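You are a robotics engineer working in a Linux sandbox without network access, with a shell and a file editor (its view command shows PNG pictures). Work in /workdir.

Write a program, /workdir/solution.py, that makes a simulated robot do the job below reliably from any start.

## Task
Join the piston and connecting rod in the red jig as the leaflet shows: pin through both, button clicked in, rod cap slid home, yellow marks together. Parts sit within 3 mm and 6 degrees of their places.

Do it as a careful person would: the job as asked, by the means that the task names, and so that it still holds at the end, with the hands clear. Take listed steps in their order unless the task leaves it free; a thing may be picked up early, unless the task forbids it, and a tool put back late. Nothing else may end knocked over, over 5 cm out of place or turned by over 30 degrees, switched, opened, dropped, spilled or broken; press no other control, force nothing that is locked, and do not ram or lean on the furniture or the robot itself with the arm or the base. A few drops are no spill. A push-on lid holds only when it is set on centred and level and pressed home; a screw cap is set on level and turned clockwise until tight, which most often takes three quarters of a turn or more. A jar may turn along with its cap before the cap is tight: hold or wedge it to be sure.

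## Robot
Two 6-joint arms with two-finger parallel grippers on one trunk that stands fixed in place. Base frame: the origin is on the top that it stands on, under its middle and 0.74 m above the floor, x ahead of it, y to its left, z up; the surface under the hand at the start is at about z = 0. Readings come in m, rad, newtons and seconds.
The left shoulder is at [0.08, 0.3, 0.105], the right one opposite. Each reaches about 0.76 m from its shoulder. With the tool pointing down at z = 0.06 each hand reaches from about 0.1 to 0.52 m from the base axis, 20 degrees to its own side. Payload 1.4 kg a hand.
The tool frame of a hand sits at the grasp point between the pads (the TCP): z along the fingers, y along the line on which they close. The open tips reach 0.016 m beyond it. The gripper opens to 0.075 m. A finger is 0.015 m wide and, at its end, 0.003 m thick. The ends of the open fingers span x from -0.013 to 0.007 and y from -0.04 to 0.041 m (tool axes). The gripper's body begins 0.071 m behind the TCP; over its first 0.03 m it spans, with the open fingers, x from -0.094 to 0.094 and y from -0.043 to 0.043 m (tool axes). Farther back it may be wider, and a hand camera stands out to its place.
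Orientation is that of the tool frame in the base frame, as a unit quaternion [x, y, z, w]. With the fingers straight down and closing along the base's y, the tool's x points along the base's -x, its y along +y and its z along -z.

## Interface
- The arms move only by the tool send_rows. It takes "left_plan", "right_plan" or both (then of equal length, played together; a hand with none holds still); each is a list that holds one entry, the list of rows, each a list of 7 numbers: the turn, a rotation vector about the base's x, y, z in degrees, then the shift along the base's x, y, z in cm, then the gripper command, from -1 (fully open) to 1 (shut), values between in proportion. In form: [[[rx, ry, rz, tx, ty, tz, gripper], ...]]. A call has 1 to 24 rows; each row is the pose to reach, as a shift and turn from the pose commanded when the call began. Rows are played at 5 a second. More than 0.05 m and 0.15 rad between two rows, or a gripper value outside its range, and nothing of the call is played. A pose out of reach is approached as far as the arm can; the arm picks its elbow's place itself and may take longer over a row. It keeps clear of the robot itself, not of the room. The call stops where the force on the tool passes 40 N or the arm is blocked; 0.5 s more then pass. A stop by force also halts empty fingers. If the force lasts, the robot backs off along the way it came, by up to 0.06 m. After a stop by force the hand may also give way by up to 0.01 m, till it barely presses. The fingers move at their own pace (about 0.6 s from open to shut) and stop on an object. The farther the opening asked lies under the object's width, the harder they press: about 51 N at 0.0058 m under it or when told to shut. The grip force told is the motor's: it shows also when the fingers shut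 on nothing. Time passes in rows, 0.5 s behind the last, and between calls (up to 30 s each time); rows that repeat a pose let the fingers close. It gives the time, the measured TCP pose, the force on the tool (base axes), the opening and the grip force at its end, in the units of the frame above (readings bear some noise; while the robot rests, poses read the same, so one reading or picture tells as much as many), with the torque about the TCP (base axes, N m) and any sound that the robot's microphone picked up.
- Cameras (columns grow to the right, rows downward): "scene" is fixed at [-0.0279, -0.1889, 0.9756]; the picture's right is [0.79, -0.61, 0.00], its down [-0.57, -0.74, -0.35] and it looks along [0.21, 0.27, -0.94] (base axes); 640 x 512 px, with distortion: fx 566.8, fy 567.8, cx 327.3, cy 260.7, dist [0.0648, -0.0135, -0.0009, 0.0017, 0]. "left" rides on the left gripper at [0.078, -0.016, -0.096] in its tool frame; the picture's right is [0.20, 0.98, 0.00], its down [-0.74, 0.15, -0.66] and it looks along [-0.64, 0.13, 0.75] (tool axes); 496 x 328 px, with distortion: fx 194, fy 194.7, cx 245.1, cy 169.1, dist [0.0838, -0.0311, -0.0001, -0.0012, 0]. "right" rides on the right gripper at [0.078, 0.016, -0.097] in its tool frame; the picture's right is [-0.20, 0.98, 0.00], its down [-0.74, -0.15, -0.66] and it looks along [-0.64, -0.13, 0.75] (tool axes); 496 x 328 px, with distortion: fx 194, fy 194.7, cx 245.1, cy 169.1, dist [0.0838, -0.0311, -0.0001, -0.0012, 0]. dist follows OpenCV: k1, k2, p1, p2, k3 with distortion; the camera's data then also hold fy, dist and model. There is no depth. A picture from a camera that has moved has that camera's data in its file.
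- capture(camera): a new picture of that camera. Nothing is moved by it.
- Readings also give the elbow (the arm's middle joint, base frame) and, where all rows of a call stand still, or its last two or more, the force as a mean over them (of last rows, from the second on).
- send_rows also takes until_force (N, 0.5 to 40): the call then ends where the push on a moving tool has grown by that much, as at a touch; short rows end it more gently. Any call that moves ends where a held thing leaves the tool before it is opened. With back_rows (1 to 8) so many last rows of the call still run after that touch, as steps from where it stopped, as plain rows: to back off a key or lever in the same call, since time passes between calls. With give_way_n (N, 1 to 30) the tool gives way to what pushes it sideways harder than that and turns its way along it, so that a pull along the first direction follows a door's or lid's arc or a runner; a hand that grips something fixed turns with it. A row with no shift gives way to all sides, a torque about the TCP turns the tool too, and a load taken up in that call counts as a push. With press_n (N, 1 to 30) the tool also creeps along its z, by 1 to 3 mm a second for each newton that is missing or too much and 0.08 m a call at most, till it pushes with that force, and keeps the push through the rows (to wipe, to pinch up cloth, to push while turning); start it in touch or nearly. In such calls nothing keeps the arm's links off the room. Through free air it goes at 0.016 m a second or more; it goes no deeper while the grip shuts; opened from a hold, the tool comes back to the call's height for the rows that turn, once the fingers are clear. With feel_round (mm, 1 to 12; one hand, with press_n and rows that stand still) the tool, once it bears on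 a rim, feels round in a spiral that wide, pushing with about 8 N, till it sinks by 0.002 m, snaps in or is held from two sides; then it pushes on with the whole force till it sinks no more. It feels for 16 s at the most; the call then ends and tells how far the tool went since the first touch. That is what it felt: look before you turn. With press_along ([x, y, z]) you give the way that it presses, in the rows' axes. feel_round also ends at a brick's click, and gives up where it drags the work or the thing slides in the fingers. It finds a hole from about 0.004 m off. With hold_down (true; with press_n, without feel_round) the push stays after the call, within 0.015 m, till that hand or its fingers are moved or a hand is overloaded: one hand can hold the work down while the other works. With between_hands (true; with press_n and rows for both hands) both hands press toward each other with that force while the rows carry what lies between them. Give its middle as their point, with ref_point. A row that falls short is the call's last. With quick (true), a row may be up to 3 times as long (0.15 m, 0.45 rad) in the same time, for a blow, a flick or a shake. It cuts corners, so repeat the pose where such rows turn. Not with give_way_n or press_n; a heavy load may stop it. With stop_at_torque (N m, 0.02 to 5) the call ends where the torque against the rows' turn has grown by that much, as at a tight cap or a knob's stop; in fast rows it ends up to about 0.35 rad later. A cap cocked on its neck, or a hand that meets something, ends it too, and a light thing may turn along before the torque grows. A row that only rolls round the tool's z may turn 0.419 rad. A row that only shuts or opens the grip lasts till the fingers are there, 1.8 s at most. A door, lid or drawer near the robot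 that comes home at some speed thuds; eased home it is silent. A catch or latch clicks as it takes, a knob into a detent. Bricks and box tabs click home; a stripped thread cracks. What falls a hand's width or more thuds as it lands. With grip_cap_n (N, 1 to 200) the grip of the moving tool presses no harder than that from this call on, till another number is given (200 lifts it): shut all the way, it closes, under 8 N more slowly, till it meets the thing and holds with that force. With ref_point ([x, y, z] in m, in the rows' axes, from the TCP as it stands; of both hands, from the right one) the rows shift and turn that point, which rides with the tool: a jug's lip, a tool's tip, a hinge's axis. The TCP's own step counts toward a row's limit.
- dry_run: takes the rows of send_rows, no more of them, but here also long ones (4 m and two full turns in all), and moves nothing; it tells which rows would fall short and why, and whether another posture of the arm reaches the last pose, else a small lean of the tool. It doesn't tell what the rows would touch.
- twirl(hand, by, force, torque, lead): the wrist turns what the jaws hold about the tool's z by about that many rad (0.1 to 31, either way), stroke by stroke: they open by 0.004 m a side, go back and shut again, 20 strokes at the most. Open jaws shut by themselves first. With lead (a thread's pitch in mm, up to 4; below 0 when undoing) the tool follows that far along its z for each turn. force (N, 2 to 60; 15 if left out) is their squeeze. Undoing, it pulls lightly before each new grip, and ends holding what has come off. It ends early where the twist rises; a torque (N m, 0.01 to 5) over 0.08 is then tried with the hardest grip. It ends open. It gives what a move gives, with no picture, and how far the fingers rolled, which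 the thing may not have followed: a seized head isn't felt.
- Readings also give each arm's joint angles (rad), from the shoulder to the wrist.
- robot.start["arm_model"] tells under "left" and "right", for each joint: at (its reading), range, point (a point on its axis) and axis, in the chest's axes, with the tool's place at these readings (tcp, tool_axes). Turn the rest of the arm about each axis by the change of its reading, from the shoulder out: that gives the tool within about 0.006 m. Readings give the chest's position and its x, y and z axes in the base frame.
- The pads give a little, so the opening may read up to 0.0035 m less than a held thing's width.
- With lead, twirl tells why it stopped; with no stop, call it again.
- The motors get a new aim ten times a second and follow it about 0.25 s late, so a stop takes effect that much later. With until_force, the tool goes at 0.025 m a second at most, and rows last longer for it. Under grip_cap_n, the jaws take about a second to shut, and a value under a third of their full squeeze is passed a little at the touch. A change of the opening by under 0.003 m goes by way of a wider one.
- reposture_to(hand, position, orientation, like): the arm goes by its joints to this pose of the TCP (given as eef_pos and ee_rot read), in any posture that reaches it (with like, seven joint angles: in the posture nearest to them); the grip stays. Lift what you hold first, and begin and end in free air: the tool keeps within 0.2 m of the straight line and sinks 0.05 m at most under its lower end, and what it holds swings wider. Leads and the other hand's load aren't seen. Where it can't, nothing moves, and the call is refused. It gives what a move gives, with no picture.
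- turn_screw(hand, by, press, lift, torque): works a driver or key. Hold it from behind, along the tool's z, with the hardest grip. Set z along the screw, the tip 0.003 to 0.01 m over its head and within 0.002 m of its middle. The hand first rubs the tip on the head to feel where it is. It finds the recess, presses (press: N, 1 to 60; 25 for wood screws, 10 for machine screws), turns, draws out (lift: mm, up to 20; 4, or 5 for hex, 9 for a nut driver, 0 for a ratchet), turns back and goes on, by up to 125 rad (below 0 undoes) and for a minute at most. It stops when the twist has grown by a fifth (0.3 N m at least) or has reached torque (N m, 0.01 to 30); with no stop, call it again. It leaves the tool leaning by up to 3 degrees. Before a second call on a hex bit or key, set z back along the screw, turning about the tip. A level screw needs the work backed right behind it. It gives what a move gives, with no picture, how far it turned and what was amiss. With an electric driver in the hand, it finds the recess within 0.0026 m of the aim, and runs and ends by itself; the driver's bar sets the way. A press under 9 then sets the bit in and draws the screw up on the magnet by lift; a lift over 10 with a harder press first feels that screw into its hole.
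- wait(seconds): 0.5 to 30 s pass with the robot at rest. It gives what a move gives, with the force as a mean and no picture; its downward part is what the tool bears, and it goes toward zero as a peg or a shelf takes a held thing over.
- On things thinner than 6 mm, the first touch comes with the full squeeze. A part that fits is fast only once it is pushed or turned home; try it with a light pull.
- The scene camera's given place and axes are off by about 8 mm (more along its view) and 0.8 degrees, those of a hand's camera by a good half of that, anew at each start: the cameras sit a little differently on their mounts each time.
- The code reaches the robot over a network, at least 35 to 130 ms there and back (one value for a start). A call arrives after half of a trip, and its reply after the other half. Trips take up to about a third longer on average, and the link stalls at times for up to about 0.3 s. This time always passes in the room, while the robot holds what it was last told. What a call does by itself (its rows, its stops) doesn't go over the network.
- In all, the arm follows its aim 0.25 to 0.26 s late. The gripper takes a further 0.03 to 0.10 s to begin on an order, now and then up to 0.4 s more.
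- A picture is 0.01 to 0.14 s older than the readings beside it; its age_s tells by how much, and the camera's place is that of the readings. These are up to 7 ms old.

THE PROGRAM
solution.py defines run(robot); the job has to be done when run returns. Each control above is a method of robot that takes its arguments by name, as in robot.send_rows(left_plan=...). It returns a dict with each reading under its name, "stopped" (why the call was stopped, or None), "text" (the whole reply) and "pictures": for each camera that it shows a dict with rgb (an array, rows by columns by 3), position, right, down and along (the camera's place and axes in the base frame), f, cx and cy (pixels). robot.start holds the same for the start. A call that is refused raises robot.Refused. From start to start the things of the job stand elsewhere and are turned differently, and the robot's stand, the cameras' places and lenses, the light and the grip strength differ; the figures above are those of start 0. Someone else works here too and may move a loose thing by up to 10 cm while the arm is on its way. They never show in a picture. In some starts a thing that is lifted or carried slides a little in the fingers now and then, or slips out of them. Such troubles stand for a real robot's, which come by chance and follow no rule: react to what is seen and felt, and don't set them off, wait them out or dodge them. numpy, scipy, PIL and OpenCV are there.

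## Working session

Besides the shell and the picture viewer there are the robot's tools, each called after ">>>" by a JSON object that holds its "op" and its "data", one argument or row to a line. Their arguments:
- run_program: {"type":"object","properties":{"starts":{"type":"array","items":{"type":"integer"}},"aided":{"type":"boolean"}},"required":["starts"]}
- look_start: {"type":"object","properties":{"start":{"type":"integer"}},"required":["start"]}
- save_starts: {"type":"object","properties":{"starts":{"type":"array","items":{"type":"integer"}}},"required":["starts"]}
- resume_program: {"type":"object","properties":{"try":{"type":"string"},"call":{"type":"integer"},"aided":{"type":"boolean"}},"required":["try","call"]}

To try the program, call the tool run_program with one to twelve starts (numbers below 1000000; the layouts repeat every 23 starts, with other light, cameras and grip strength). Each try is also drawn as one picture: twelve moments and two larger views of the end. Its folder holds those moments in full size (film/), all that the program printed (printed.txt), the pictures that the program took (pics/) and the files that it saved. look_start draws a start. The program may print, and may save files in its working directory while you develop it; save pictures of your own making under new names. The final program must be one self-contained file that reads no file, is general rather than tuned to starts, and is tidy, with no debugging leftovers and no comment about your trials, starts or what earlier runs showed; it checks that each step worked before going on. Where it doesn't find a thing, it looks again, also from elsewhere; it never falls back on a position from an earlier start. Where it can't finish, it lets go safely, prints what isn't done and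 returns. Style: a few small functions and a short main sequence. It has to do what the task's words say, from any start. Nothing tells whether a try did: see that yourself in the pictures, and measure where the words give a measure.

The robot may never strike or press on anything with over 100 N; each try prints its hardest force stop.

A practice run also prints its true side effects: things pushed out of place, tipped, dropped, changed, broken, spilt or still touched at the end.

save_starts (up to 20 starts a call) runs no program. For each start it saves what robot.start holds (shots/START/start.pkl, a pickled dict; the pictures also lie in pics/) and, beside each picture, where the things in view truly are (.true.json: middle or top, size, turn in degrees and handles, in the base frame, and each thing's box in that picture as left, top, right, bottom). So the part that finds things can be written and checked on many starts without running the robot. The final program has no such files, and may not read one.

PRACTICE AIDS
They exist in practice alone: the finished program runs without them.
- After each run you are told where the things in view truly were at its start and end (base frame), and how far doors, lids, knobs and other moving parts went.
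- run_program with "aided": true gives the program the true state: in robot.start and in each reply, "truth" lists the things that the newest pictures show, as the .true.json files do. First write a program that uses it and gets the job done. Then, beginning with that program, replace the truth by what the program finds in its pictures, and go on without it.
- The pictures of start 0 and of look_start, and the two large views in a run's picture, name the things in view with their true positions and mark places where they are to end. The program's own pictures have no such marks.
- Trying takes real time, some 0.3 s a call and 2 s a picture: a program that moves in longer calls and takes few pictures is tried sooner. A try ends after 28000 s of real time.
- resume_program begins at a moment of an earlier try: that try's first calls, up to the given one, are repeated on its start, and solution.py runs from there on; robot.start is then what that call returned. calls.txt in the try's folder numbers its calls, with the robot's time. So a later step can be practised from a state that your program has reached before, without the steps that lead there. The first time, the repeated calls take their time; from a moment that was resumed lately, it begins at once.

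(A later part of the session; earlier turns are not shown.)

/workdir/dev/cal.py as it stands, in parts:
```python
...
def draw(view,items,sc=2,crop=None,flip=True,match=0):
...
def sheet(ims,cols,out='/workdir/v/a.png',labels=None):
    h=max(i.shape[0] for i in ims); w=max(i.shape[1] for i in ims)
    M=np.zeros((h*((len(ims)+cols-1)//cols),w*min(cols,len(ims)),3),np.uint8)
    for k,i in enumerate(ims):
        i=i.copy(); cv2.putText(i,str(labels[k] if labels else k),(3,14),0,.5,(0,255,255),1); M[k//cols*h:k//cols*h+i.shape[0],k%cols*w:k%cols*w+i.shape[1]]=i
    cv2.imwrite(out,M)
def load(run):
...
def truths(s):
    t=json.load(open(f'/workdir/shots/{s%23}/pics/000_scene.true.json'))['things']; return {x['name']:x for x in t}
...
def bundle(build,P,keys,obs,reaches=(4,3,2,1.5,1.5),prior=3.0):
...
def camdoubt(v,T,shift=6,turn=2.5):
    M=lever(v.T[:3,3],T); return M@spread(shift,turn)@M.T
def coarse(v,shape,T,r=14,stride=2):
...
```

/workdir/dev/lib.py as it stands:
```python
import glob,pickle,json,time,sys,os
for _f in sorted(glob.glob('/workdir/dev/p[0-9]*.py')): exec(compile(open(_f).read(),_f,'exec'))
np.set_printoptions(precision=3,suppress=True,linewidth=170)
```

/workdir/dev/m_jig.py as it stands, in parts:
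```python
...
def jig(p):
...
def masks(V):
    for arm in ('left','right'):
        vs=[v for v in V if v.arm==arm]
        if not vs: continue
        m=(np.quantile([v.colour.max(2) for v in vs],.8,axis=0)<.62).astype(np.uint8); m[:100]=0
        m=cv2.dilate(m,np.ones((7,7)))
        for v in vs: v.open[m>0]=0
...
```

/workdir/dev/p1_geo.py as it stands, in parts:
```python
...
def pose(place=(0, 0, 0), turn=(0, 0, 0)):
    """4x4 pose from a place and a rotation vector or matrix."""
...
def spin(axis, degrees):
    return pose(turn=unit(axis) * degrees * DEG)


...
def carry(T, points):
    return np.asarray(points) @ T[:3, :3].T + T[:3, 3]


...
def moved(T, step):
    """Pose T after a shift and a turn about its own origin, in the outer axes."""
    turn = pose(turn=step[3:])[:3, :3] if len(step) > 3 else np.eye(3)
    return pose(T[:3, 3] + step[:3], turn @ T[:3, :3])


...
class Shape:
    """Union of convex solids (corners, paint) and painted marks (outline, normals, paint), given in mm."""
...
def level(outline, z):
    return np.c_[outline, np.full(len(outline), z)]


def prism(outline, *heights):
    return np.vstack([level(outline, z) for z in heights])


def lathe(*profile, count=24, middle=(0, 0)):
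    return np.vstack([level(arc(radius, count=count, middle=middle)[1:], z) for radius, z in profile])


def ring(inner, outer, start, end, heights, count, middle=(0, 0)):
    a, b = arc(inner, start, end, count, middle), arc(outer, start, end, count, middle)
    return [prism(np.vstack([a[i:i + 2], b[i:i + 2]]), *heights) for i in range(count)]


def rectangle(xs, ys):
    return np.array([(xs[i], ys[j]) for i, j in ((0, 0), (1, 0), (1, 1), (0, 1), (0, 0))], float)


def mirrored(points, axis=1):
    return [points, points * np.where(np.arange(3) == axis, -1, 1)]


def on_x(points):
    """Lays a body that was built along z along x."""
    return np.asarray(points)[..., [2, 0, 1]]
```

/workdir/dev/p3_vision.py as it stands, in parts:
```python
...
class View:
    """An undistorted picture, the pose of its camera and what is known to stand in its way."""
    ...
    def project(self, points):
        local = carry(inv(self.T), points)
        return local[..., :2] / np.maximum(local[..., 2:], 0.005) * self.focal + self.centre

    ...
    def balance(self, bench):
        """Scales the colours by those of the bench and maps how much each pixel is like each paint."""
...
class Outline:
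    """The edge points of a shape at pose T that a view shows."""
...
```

>>> {"op": "run_program", "data": {
  "starts": [12],
  "aided": true
}}

```text
start 12: the program ran to its end; ended at 66 s after 46 calls; force stops 0; side effects: none; picture: runs/010_start12/film.png
truly, at the start (base frame, m): piston middle [0.402, 0.256, 0.038], turned 36.0 degrees; connecting rod middle [0.378, 0.017, 0.01], turned -88.0 degrees; gudgeon pin middle [0.304, -0.181, 0.024], turned 15.0 degrees; rod cap middle [0.399, -0.152, 0.01], turned -28.0 degrees; pin button middle [0.25, -0.15, 0.008], turned -148.0 degrees; rod nut carton middle [0.613, -0.399, 0.027], turned -88.0 degrees; scraper ring carton middle [0.623, 0.489, 0.04], turned -96.0 degrees; leaflet middle [0.588, 0.014, 0.133], turned -86.0 degrees; rod nut carton middle [0.608, -0.575, 0.027], turned -86.0 degrees; scraper ring carton middle [0.623, 0.582, 0.04], turned -86.0 degrees; scraper ring carton middle [0.62, 0.675, 0.04], turned -87.0 degrees
truly, at the end (base frame, m): piston middle [0.402, 0.256, 0.038], turned 36.0 degrees; connecting rod middle [0.378, 0.017, 0.01], turned -88.0 degrees; gudgeon pin middle [0.304, -0.181, 0.024], turned 15.0 degrees; rod cap middle [0.399, -0.152, 0.01], turned -28.0 degrees; pin button middle [0.25, -0.15, 0.008], turned -148.0 degrees; rod nut carton middle [0.613, -0.399, 0.027], turned -88.0 degrees; rod nut carton middle [0.624, -0.487, 0.027], turned -87.0 degrees; rod nut carton middle [0.608, -0.575, 0.027], turned -86.0 degrees; leaflet middle [0.588, 0.014, 0.133], turned -86.0 degrees
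-1 0.075
-0.5 0.0559
0 0.0381
0.5 0.019
0.9 0.0041
1 0.0
-1 0.075
-0.5 0.0559
0 0.0381
0.5 0.019
0.9 0.0041
1 0.0
no ik [ 0.33 -0.03  0.52] [ 0.7253 -0.1208  1.2816  0.4101  1.4235 -4.7123]
```

```bash
cd /workdir/dev; cat > t5.py <<'E'
from cal import *
d=sorted(glob.glob('../runs/*_start12/scene.pkl'))[-1]; print(d)
sc=pickle.load(open(d,'rb')); ims=[]
for p,ax in ((sc[0],1),(sc[1],0),(sc[2],0),(sc[4],1)):
    v=View(p); res=.0005; a=np.arange(-.12,.12,res); z=np.arange(-.2,.04,res)
    G=np.zeros((len(z),len(a),3)); G[...,ax]=a[None]; G[...,2]=z[:,None]
    im=cv2.remap(v.rgb,v.project(carry(p['T'],G)).astype(np.float32),None,cv2.INTER_CUBIC)
    im=(255*(im.clip(0,255)/255)**.6).astype(np.uint8)[...,::-1].copy()
    for t in range(-200,41,20):
        r=int((t/1000+.2)/res); im[min(r,len(z)-1),::4]=(0,255,0); cv2.putText(im,str(t),(0,r),0,.35,(255,0,0))
    for t in range(-100,101,20):
        c=int((t/1000+.12)/res); im[::4,c]=(0,255,0); cv2.putText(im,str(t),(c,470),0,.35,(255,0,0))
    ims.append(im)
sheet(ims,4)
E
python3 t5.py
```

```text
../runs/010_start12/scene.pkl
```

View /workdir/v/a.png

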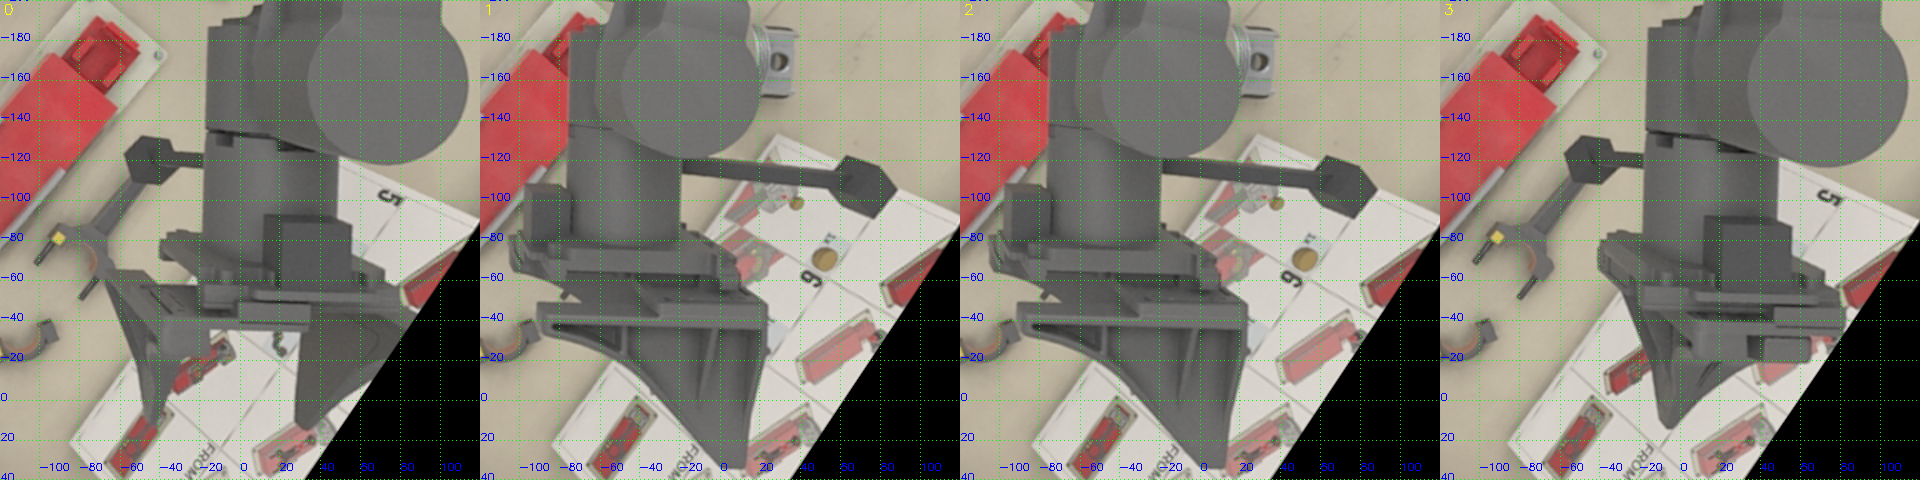

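```bash
cd /workdir/dev; cat > t5.py <<'E'
from cal import *
V=load('010_start12'); ims=[]
for i in (0,4,6,10):
    v=V[i]; x0,x1,y0,y1,s=90,420,130,310,3
    im=(255*(v.colour/1.0).clip(0,1)**.7).astype(np.uint8)[y0:y1,x0:x1,::-1]
    im=cv2.resize(im,None,fx=s,fy=s,interpolation=cv2.INTER_CUBIC)
    for t in range(100,x1,20): c=(t-x0)*s+1; im[::6,c]=(0,255,0); cv2.putText(im,str(t),(c,10),0,.35,(255,0,0))
    for t in range(140,y1,20): r=(t-y0)*s+1; im[r,::6]=(0,255,0); cv2.putText(im,str(t),(0,r),0,.35,(255,0,0))
    ims.append(im)
sheet(ims,2)
E
python3 t5.py
```

```text
(no output)
```

View /workdir/v/a.png

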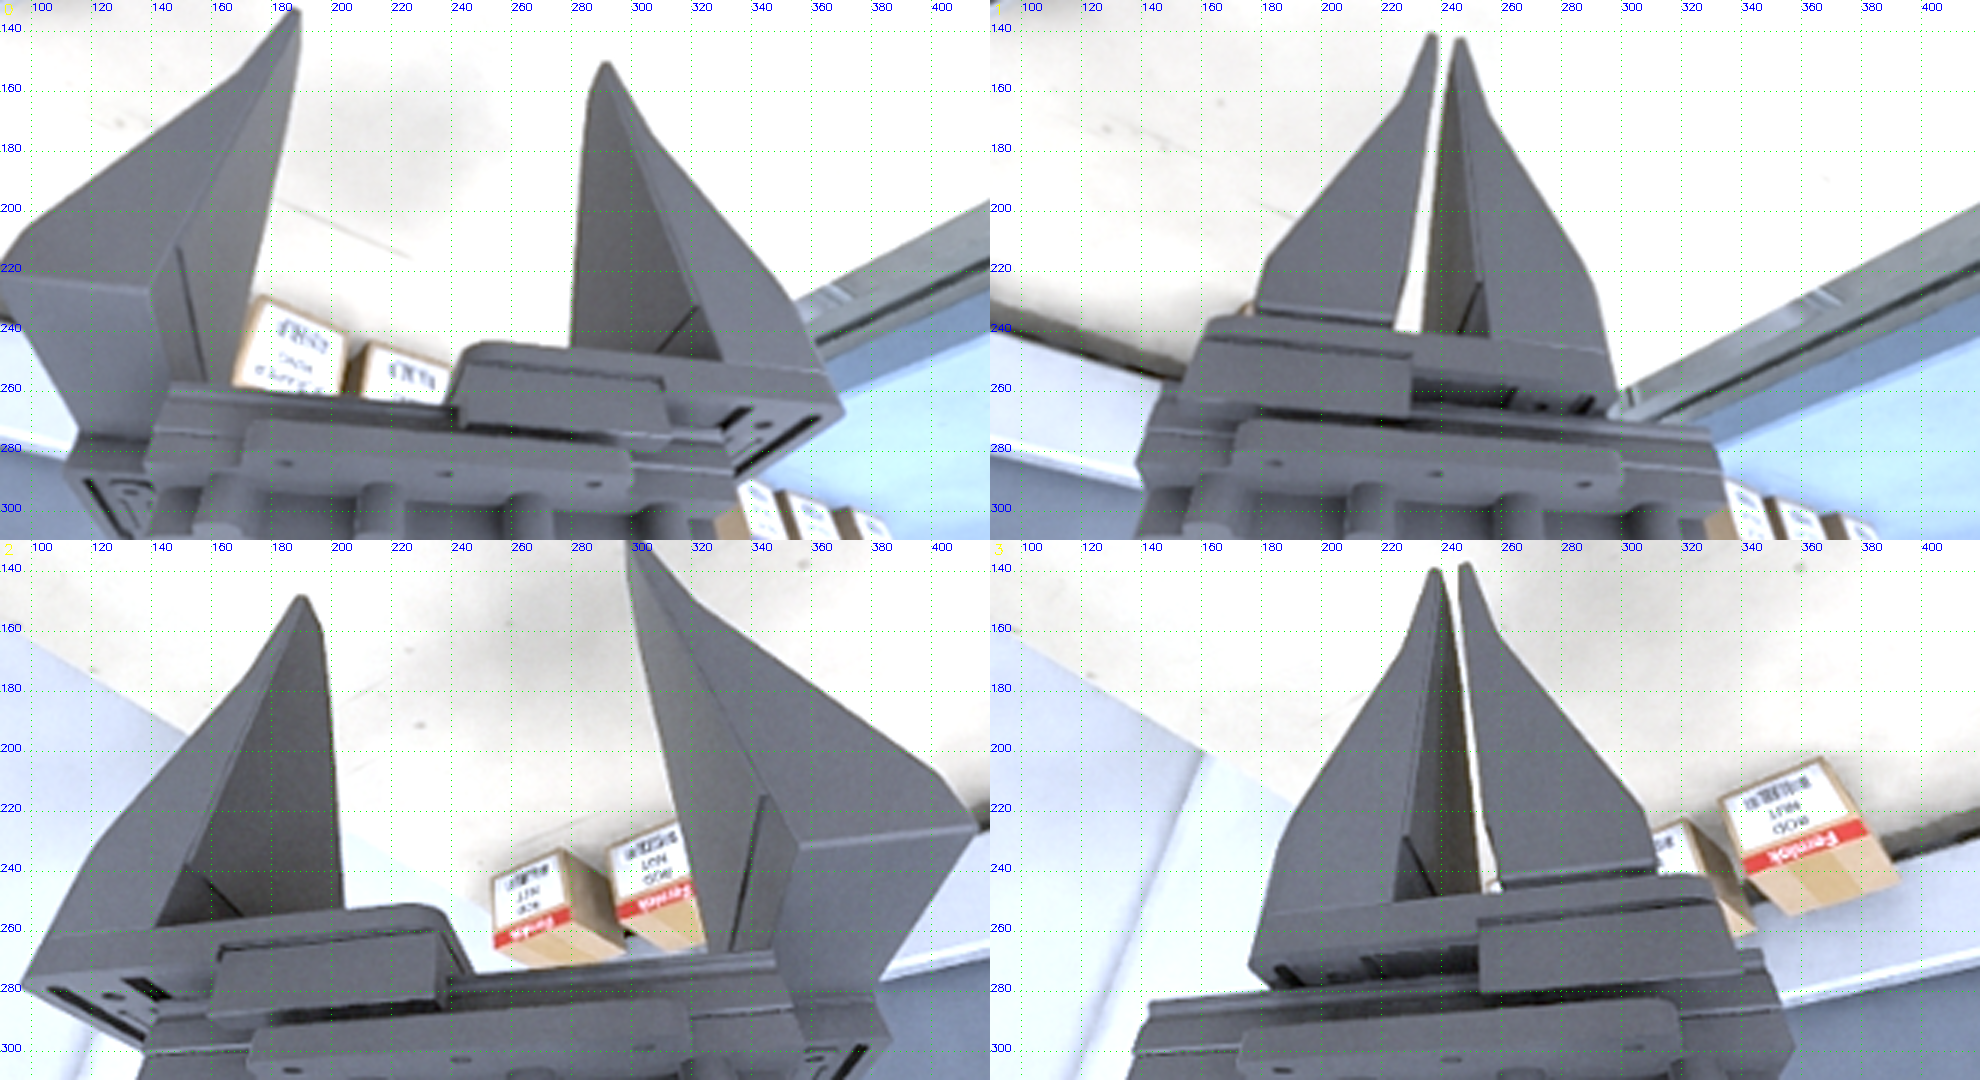

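```bash
cd /workdir/dev; cat > m_fin.py <<'E'
from cal import *
FP=dict(zt=16,a0=-6,b0=2,t0=2.5,z1=11,a1=-10,b1=5,t1=3,z2=-2,a2=-17,b2=7,t2=6,z3=-45,a3=-42,b3=14,t3=22,y0=0)
def finger(g):
    sec=lambda z,a,b,t:box((a,b),(g.y0,t),[z])
    S=[sec(g.zt,g.a0,g.b0,g.t0),sec(g.z1,g.a1,g.b1,g.t1),sec(g.z2,g.a2,g.b2,g.t2),sec(g.z3,g.a3,g.b3,g.t3)]
    return [np.vstack(S[:2]),np.vstack(S[1:3]),np.vstack(S[2:])]
def hand(p,w=75):
    g=type('P',(),p); s=Shape([(m,DARK) for f in finger(g) for m in mirrored(f+[0,w/2,0])],step=1)
    return s
def startviews(s):
    st=pickle.load(open(f'/workdir/shots/{s}/start.pkl','rb')); out=[]
    for n in ('left','right'):
        v=View(st['pictures'][n]); sg=1 if n=='left' else -1
        c=v.rgb[30:120,120:380].reshape(-1,3); c=c[(c[:,0]>c[:,2]*1.15)&(c[:,0]<c[:,1]*1.4)]
        if len(c)<3000: continue
        v.balance(np.median(c,axis=0)); v.tool=pose(st[n+'_eef_pos'],Rotation.from_quat(st[n+'_ee_rot']).as_matrix()); v.arm=n; v.s=s; out.append(v)
    return out
if __name__=='__main__':
    V=[v for s in range(23) for v in startviews(s)]
    for n in ('left','right'):
        M=np.array([inv(v.tool)@v.T for v in V if v.arm==n]); print(n,M[:,:3,3].mean(0)*1000,M[:,:3,3].std(0)*1000,Rotation.from_matrix(M[:,:3,:3]).mean().as_rotvec().round(5).tolist())
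    S=hand(FP); obs=[]
    for v in V:
        v.open[228:]=0; D=camdoubt(v,v.tool,4,.5)
        f=max((Fit([v],S,v.tool,D,(8,6,4,3),moved(v.tool,np.array(d)*MM)) for d in [(0,0,0),(0,5,0),(0,-5,0),(5,0,5),(-5,0,-5)]),key=lambda f:f.score)
        obs.append(dict(view=v,T=f.T,guess=v.tool,doubt=D))
    P=bundle(hand,FP,[k for k in FP if k not in('zt','z3','y0')],obs,(6,5,4,3,3,2,2,1.5,1.5,1.5),prior=1); S=hand(P)
    E=np.array([gap(inv(o['guess'])@o['view'].T,inv(o['T'])@o['view'].T) for o in obs]); print(E.mean(0)*1000,E.std(0)*1000)
    sheet([draw(o['view'],[(S,o['T'])],3,(carry(o['T'],[0,0,-.012]),100),False)[120:560] for o in obs[2:5]],3)
E
python3 m_fin.py
```

```text
left [ 78.294 -16.295 -96.077] [0.29  0.198 0.256] [-0.60019, -0.48756, 1.30435]
right [ 78.417  16.224 -96.074] [0.577 0.626 0.182] [-0.5145, -0.63216, 1.6904]
a0=-3.66(0.41) b0=6.85(0.33) t0=2.61(0.12) z1=9.75(0.65) a1=-10.01(0.56) b1=7.11(0.34) t1=3.79(0.12) z2=-10.59(0.28) a2=-24.83(0.38) b2=8.26(0.32) t2=6.19(0.08) a3=-42.41(0.55) b3=11.29(0.32) t3=16.99(0.06)
scores [0.61 0.19 0.7  0.36 0.66 0.62 0.38 0.65 0.6  0.61 0.64 0.68 0.53 0.6  0.61 0.63 0.57 0.65 0.24 0.68 0.33 0.25 0.59 0.23 0.63 0.53 0.66 0.59 0.64 0.61 0.36 0.69 0.61
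 0.63 0.64 0.26 0.65 0.23 0.22 0.64 0.67 0.47 0.54 0.24]
[ 0.142  0.578  0.126 -0.487 -0.802 -0.78 ] [3.448 3.256 4.216 9.342 3.939 4.947]
```

View /workdir/v/a.png

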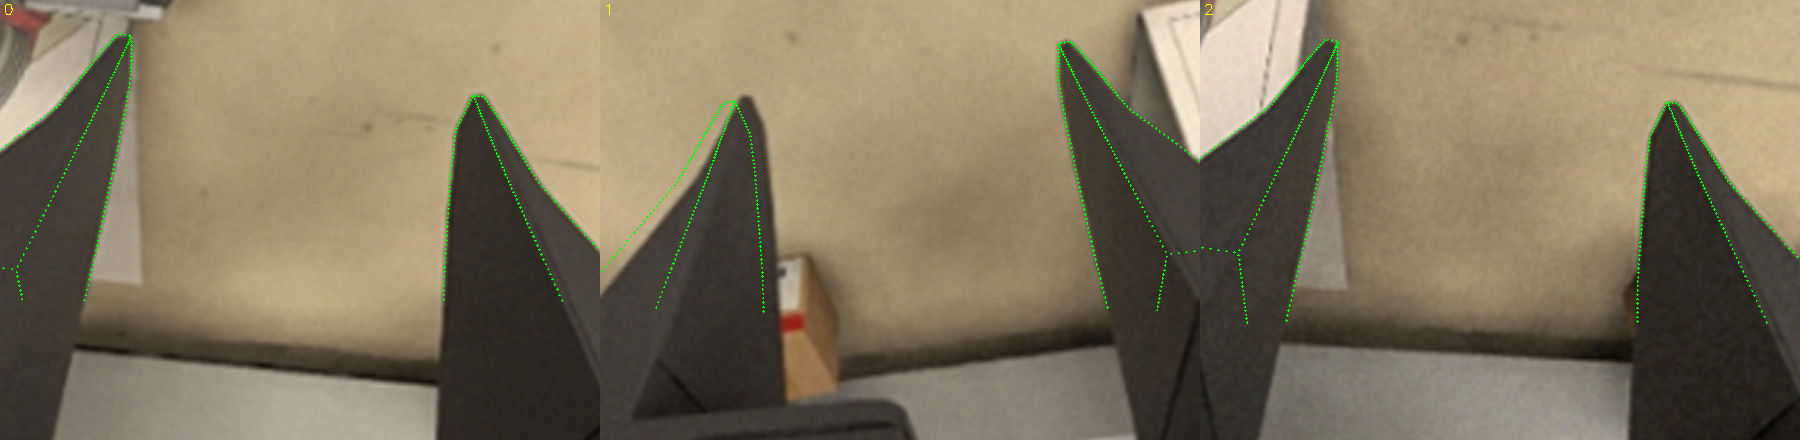

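```bash
cd /workdir/dev; python3 - <<'E'
s=open('m_fin.py').read()
s=s.replace("FP=dict(zt=16,a0=-6,b0=2,t0=2.5,z1=11,a1=-10,b1=5,t1=3,z2=-2,a2=-17,b2=7,t2=6,z3=-45,a3=-42,b3=14,t3=22,y0=0)","FP=dict(zt=16,a0=-3.6,b0=6,t0=2.6,z1=9.7,a1=-10,b1=7,t1=3.7,z2=-6,a2=-21,b2=10,t2=6,z3=-45,a3=-42,b3=18,t3=17,y0=0)")
s=s.replace("[(0,0,0),(0,5,0),(0,-5,0),(5,0,5),(-5,0,-5)]","[(a*-.64+c*.75,b,a*.75+c*.64) for a in (-7,0,7) for b in (-4,4) for c in (-4,4)]")
s=s.replace("v.open[228:]=0","v.open[222:]=0")
open('m_fin.py','w').write(s)
E
python3 m_fin.py; cp ../v/a.png ../v/b.png
cat > m_parts.py <<'E'
from m_jig import *
RP=dict(L=140,er=15,ei=10,eh=10,s0=7,s1=10.5,sh=7,sx=100,bx=118,bi=22,bw=38,bh=10,ro=28,ri=22,gy=24,gx=119,sy=30.5,sr=3.5,sl=172,m0=128,m1=139,n0=-36,n1=-25,w0=4.5,w1=7.5,wx=98)
def rod(p):
    g=type('P',(),p)
    s=[(lathe((g.er,-g.eh),(g.er,g.eh)),DARK),
       (prism([(12,-g.s0),(12,g.s0),(g.sx,g.s1),(g.sx,-g.s1)],-g.sh,g.sh),DARK),
       (prism([(g.sx,-g.s1),(g.sx,g.s1),(g.gx,g.gy),(g.gx,-g.gy)],-g.sh,g.sh),DARK)]
    s+=[(b,DARK) for b in ring(g.ri,g.ro,90,270,(-g.bh,g.bh),10,(g.L,0))]
    s+=[(b,DARK) for b in mirrored(box((g.bx,g.L),(g.bi,g.bw),(-g.bh,g.bh)))]
    s+=[(b,DARK) for b in mirrored(on_x(lathe((g.sr,g.L),(g.sr,g.sl),count=16,middle=(g.sy,0))))]
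    m=[(level(arc(g.ei),g.eh),Z,PLAIN),(level(rectangle((g.m0,g.m1),(g.n0,g.n1)),g.bh),Z,BRASS)]
    return Shape(s,m,step=1.5)
CP=dict(bx=18,bi=22,bw=38,bh=10,ri=22,ro=26.5,rr=29,rh=7,sy=30.5,hr=4.3,m0=1,m1=11,n0=-36,n1=-25)
def cap(p):
    g=type('P',(),p)
    s=[(b,DARK) for b in ring(g.ri,g.ro,-90,90,(-g.bh,g.bh),10)]
    s+=[(b,DARK) for b in ring(g.ro,g.rr,-54,54,(-g.rh,g.rh),6)]
    s+=[(b,DARK) for b in mirrored(box((0,g.bx),(g.bi,g.bw),(-g.bh,g.bh)))]
    m=[(level(rectangle((g.m0,g.m1),(g.n0,g.n1)),g.bh),Z,BRASS)]
    m+=[(on_x(level(arc(g.hr,count=12,middle=(y,0)),x)),n*X,PLAIN) for y in (g.sy,-g.sy) for x,n in ((0,-1),(g.bx,1))]
    return Shape(s,m,step=1.5)
def coarse2(v,S,T,r=12):
    l=Outline(v,S,T,150); p0=l.pixels.copy(); return coarse(v,S,T,r,3)
def observe(V,S,T,minpts=100,r=12,far=.25,fix=None):
    obs=[]
    for v in V:
        l=Outline(v,S,T)
        if len(l.index)<minpts or len(l.index)<.7*l.whole or np.linalg.norm(v.T[:3,3]-carry(T,S.points.mean(0)))>far: continue
        D=camdoubt(v,T,*(fix or (6,1.5)))
        f=Fit([v],S,T,D,(5,4,3,2),coarse2(v,S,T,r)); obs.append(dict(view=v,T=f.T,guess=T,doubt=D))
    return obs
def jigged():
    "views of run 008 with the camera placed by the jig"
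    P,T,ob=pickle.load(open('jig.pkl','rb')); V=load('008_start12'); masks(V); Tj=pose([.253,.110,0],[0,0,-1.562])
    for i,Ti in ob: V[i].T=Tj@inv(Ti)@V[i].T; V[i].screens=[(jig(P),Tj)]
    return V
if __name__=='__main__':
    V=jigged(); t=truths(12)
    T=pose(t['connecting rod']['centre'],[0,0,-88*DEG])@pose([-.0785,0,0]); obs=observe(V,rod(RP),T)
    P=bundle(rod,RP,[k for k in RP if k not in('sl','w0','w1','wx')],obs,(5,4,3,3,2,2,1.5)); S=rod(P)
    obs.sort(key=lambda o:np.linalg.norm(o['view'].T[:3,3]-carry(o['T'],[.08,0,0])))
    ims=[draw(o['view'],[(S,o['T'])],3,(carry(o['T'],[.075,0,0]),108)) for o in obs[:3]]
    T=pose(t['rod cap']['centre'],[0,0,-28*DEG])@pose([-.0145,0,0]); obs=observe(V,cap(CP),T,60)
    P=bundle(cap,CP,[k for k in CP if k not in('bw',)],obs,(5,4,3,3,2,2,1.5)); S=cap(P)
    obs.sort(key=lambda o:np.linalg.norm(o['view'].T[:3,3]-o['T'][:3,3]))
    ims+=[draw(o['view'],[(S,o['T'])],5,(carry(o['T'],[.012,0,0]),60)) for o in obs[:3]]
    sheet(ims,3)
E
python3 m_parts.py
```

```text
left [ 78.294 -16.295 -96.077] [0.29  0.198 0.256] [-0.60019, -0.48756, 1.30435]
right [ 78.417  16.224 -96.074] [0.577 0.626 0.182] [-0.5145, -0.63216, 1.6904]
a0=-2.32(0.39) b0=8.12(0.33) t0=2.61(0.09) z1=8.24(0.64) a1=-10.14(0.55) b1=8.46(0.34) t1=3.86(0.12) z2=-12.01(0.24) a2=-24.56(0.37) b2=9.65(0.32) t2=6.38(0.07) a3=-41.39(0.67) b3=12.42(0.32) t3=17.06(0.07)
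scores [0.64 0.58 0.71 0.61 0.68 0.64 0.66 0.7  0.62 0.63 0.66 0.71 0.56 0.63 0.66 0.67 0.6  0.67 0.74 0.29 0.42 0.61 0.62 0.59 0.66 0.56 0.71 0.61 0.68 0.63 0.62 0.24 0.65
 0.67 0.68 0.65 0.67 0.58 0.38 0.69 0.68 0.36 0.57 0.62]
[ 1.517  0.72   0.755 -0.894  0.263  0.54 ] [ 3.721  3.209  4.039 10.016  5.105  4.72 ]
L=141.68(0.27) er=15.84(0.26) ei=11.40(0.21) eh=8.45(0.38) s0=7.25(0.12) s1=11.36(0.11) sh=6.94(0.13) sx=101.89(0.53) bx=121.77(0.28) bi=20.80(0.28) bw=37.44(0.13) bh=9.93(0.13) ro=26.07(0.22) ri=20.81(0.12) gy=24.82(0.41) gx=118.93(0.41) sy=30.64(0.11) sr=3.47(0.07) m0=129.69(0.33) m1=139.92(0.34) n0=-36.18(0.20) n1=-25.93(0.22)
scores [0.57 0.43 0.56 0.55 0.52 0.59]
bx=20.55(0.12) bi=21.15(0.44) bh=9.87(0.08) ri=21.05(0.09) ro=27.01(0.13) rr=30.76(0.14) rh=7.04(0.16) sy=31.11(0.17) hr=4.37(0.12) m0=1.96(0.15) m1=12.46(0.16) n0=-36.70(0.14) n1=-26.16(0.15)
scores [0.66 0.68 0.33 0.59 0.68 0.62 0.7  0.59 0.7 ]
```

View /workdir/v/a.png

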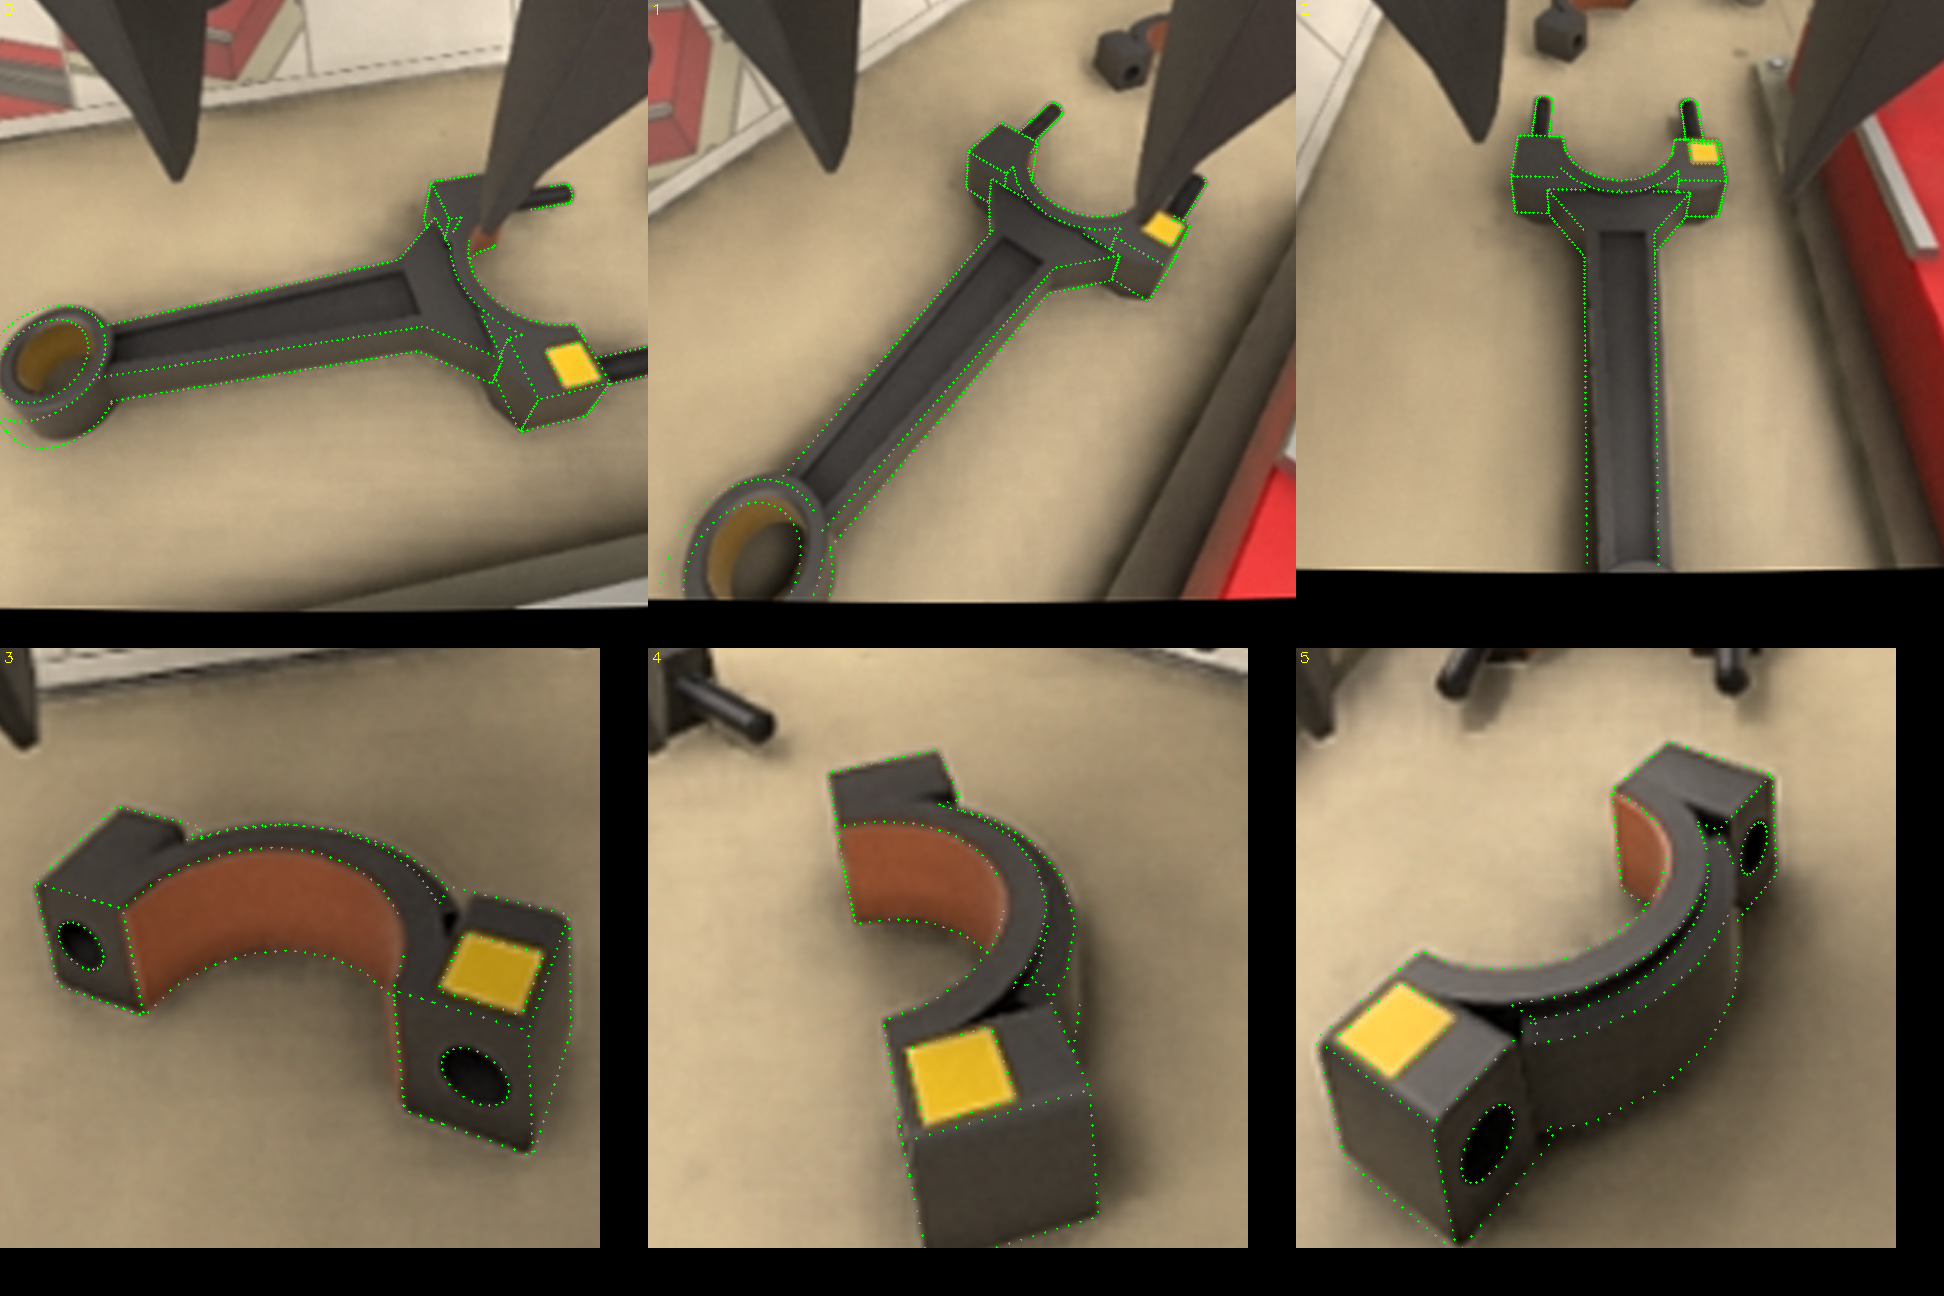

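```bash
cd /workdir/dev; cat > m_parts2.py <<'E'
from m_parts import *
RP=dict(L=137,er=14.5,ei=10.3,eh=10,s0=7.3,s1=11.4,sh=7,sx=97.5,bx=117,bi=21,bw=37.6,bh=10,ro=27,ri=21,gy=24.8,gx=114.5,sy=30.8,sr=3.5,sl=172,m0=125,m1=135.2,n0=-36.3,n1=-26)
PP=dict(R=38.4,c0=-29,c1=-15,e=21,sk=34.5,sa=38,b1=15.5,bw=15.5,bo=27,bi=11,wo=24,wi=20,hr=10.5,g0=-25.5,gs=3.7,gw=.8,d0=-7,d1=19,da=28)
def cyl(r,a0,a1,x,n):
    c=arc(r,a0,a1,n); return on_x(level(c,x)),on_x(level(c/r,0))
def piston(p):
    g=type('P',(),p)
    s=[(on_x(lathe((g.R,g.c0),(g.R,g.c1),count=48)),STEEL)]
    s+=[(on_x(b),STEEL) for a in (0,180) for b in ring(g.sk,g.R,a-g.sa,a+g.sa,(g.c1,g.e),6)]
    s+=[(b,STEEL) for b in mirrored(box((g.c1,g.b1),(-g.bw,g.bw),(g.bi,g.bo)),2)]
    s+=[(b,STEEL) for b in mirrored(box((g.c1,g.b1-.5),(-29,29),(g.wi,g.wo)),2)]
    m=[(level(arc(g.hr),g.bo),Z,PLAIN)]
    for k in range(3):
        for sg in (1,-1):
            l,n=cyl(g.R,0,-360*sg,g.g0+k*g.gs+sg*g.gw,48); m.append((l[::-1],n[::-1],DARK))
    for a in (0,180):
        l0,n0=cyl(g.R,a-g.da,a+g.da,g.d0,6); l1,n1=cyl(g.R,a+g.da,a-g.da,g.d1,6)
        m.append((np.vstack([l0,l1,l0[:1]]),np.vstack([n0,n1,n0[:1]]),DARK))
    return Shape(s,m,step=2)
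NP=dict(r=9.5,h=24,c=1.5,ri=5.5)
def pin(p):
    g=type('P',(),p)
    return Shape([(lathe((g.r-g.c,-g.h),(g.r,g.c-g.h),(g.r,g.h-g.c),(g.r-g.c,g.h)),STEEL)],[(level(arc(g.ri),g.h),Z,DARK),(level(arc(g.ri)[::-1],-g.h),-Z,DARK)],step=1.5)
BP=dict(R=11.5,top=7.5,sh=-2.5,r=9.5,c=1.2,bot=-7.5,dome=1)
def button(p):
    g=type('P',(),p)
    return Shape([(lathe((g.R,g.sh),(g.R,g.top-g.dome),(g.R*.5,g.top-g.dome*.2)),BRASS),(lathe((g.r-g.c,g.bot),(g.r,g.bot+g.c),(g.r,g.sh)),BRASS)],step=1.2)
if __name__=='__main__':
    V=jigged(); t=truths(12); V1=load('009_start1'); masks(V1); V5=load('009_start5'); masks(V5); t1=truths(1); t5=truths(5)
    T=pose(t['connecting rod']['centre'],[0,0,-88*DEG])@pose([-.079,0,0]); obs=observe(V,rod(RP),T,far=.3)
    P=bundle(rod,RP,[k for k in RP if k not in('bw','eh','bh')],obs,(5,4,3,3,2,2,1.5)); S=rod(P)
    obs.sort(key=lambda o:np.linalg.norm(o['view'].T[:3,3]-carry(o['T'],[.08,0,0])))
    ims=[draw(o['view'],[(S,o['T'])],2,(carry(o['T'],[.075,0,0]),120)) for o in obs[:1]]
    obs=[]
    for VV,tt in ((V1,t1),(V5,t5)):
        T=pose(tt['piston']['centre'],[0,0,tt['piston']['yaw']*DEG])@pose([.004,0,0]); obs+=observe([v for v in VV if v.arm=='left'],piston(PP),T,r=21,fix=(8,2.5))
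    P=bundle(piston,PP,[k for k in PP if k not in('R','wi')],obs,(4,4,3,3,2,2,1.5)); S=piston(P)
    ims+=[draw(o['view'],[(S,o['T'])],3,(o['T'][:3,3],80)) for o in (obs[3],obs[5],obs[7])]
    T=pose(t['gudgeon pin']['centre']); obs=observe(V,pin(NP),T,40,far=.17)
    P=bundle(pin,NP,['r','c','ri'],obs,(3,3,2,2,1.5)); S=pin(P); obs.sort(key=lambda o:np.linalg.norm(o['view'].T[:3,3]-o['T'][:3,3]))
    ims+=[draw(o['view'],[(S,o['T'])],5,(o['T'][:3,3],48)) for o in obs[:1]]
    obs=observe(V,button(BP),pose(t['pin button']['centre']),40,far=.15); n=len(obs)
    obs+=observe([v for v in V1 if v.arm=='right'],button(BP),pose(t1['pin button']['centre'])@spin(X,90),40,far=.15,r=21,fix=(8,4)); n1=len(obs)
    obs+=observe([v for v in V5 if v.arm=='right'],button(BP),pose(t5['pin button']['centre'])@spin(X,180),40,far=.15,r=21)
    P=bundle(button,BP,['top','sh','r','c','dome'],obs,(3,3,2,2,1.5)); S=button(P)
    ims+=[draw(o['view'],[(S,o['T'])],8,(o['T'][:3,3],30)) for o in (obs[1],obs[n+3],obs[n1+1])]
    sheet(ims,4)
E
python3 m_parts2.py
```

```text
L=139.10(0.30) er=14.15(0.09) ei=9.41(0.12) s0=7.45(0.09) s1=11.40(0.09) sh=6.97(0.07) sx=99.15(0.38) bx=117.94(0.29) bi=20.82(0.15) ro=26.19(0.15) ri=20.95(0.09) gy=25.07(0.30) gx=116.12(0.29) sy=30.79(0.08) sr=3.52(0.05) sl=169.55(0.38) m0=127.09(0.31) m1=137.36(0.33) n0=-36.43(0.15) n1=-26.00(0.16)
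scores [0.64 0.6  0.63 0.55 0.6  0.43 0.61 0.62 0.54 0.61 0.49 0.64 0.61 0.58]
c0=-26.94(0.12) c1=-15.53(0.11) e=22.13(0.12) sk=34.85(0.10) sa=41.15(0.20) b1=16.15(0.12) bw=15.86(0.07) bo=27.95(0.11) bi=10.40(0.16) wo=25.48(0.11) hr=10.26(0.07) g0=-25.16(0.11) gs=3.56(0.02) gw=0.97(0.01) d0=-8.42(0.17) d1=18.13(0.17) da=30.41(0.17)
scores [0.61 0.47 0.42 0.35 0.49 0.35 0.55 0.33 0.35 0.38 0.49 0.55 0.55 0.53 0.64 0.65 0.46 0.37 0.47 0.34 0.59 0.38 0.46 0.6  0.49]
r=9.37(0.10) c=1.24(0.07) ri=5.25(0.08)
scores [0.63 0.58 0.53 0.54 0.46 0.64 0.53]
top=6.92(0.37) sh=-2.53(0.16) r=9.50(0.11) c=1.25(0.12) dome=0.66(0.35)
scores [0.66 0.53 0.61 0.6  0.67]Traceback (most recent call last):
  File "/workdir/dev/m_parts2.py", line 46, in <module>
    ims+=[draw(o['view'],[(S,o['T'])],8,(o['T'][:3,3],30)) for o in (obs[1],obs[n+3],obs[n1+1])]
                                                                                     ~~~^^^^^^
IndexError: list index out of range
```

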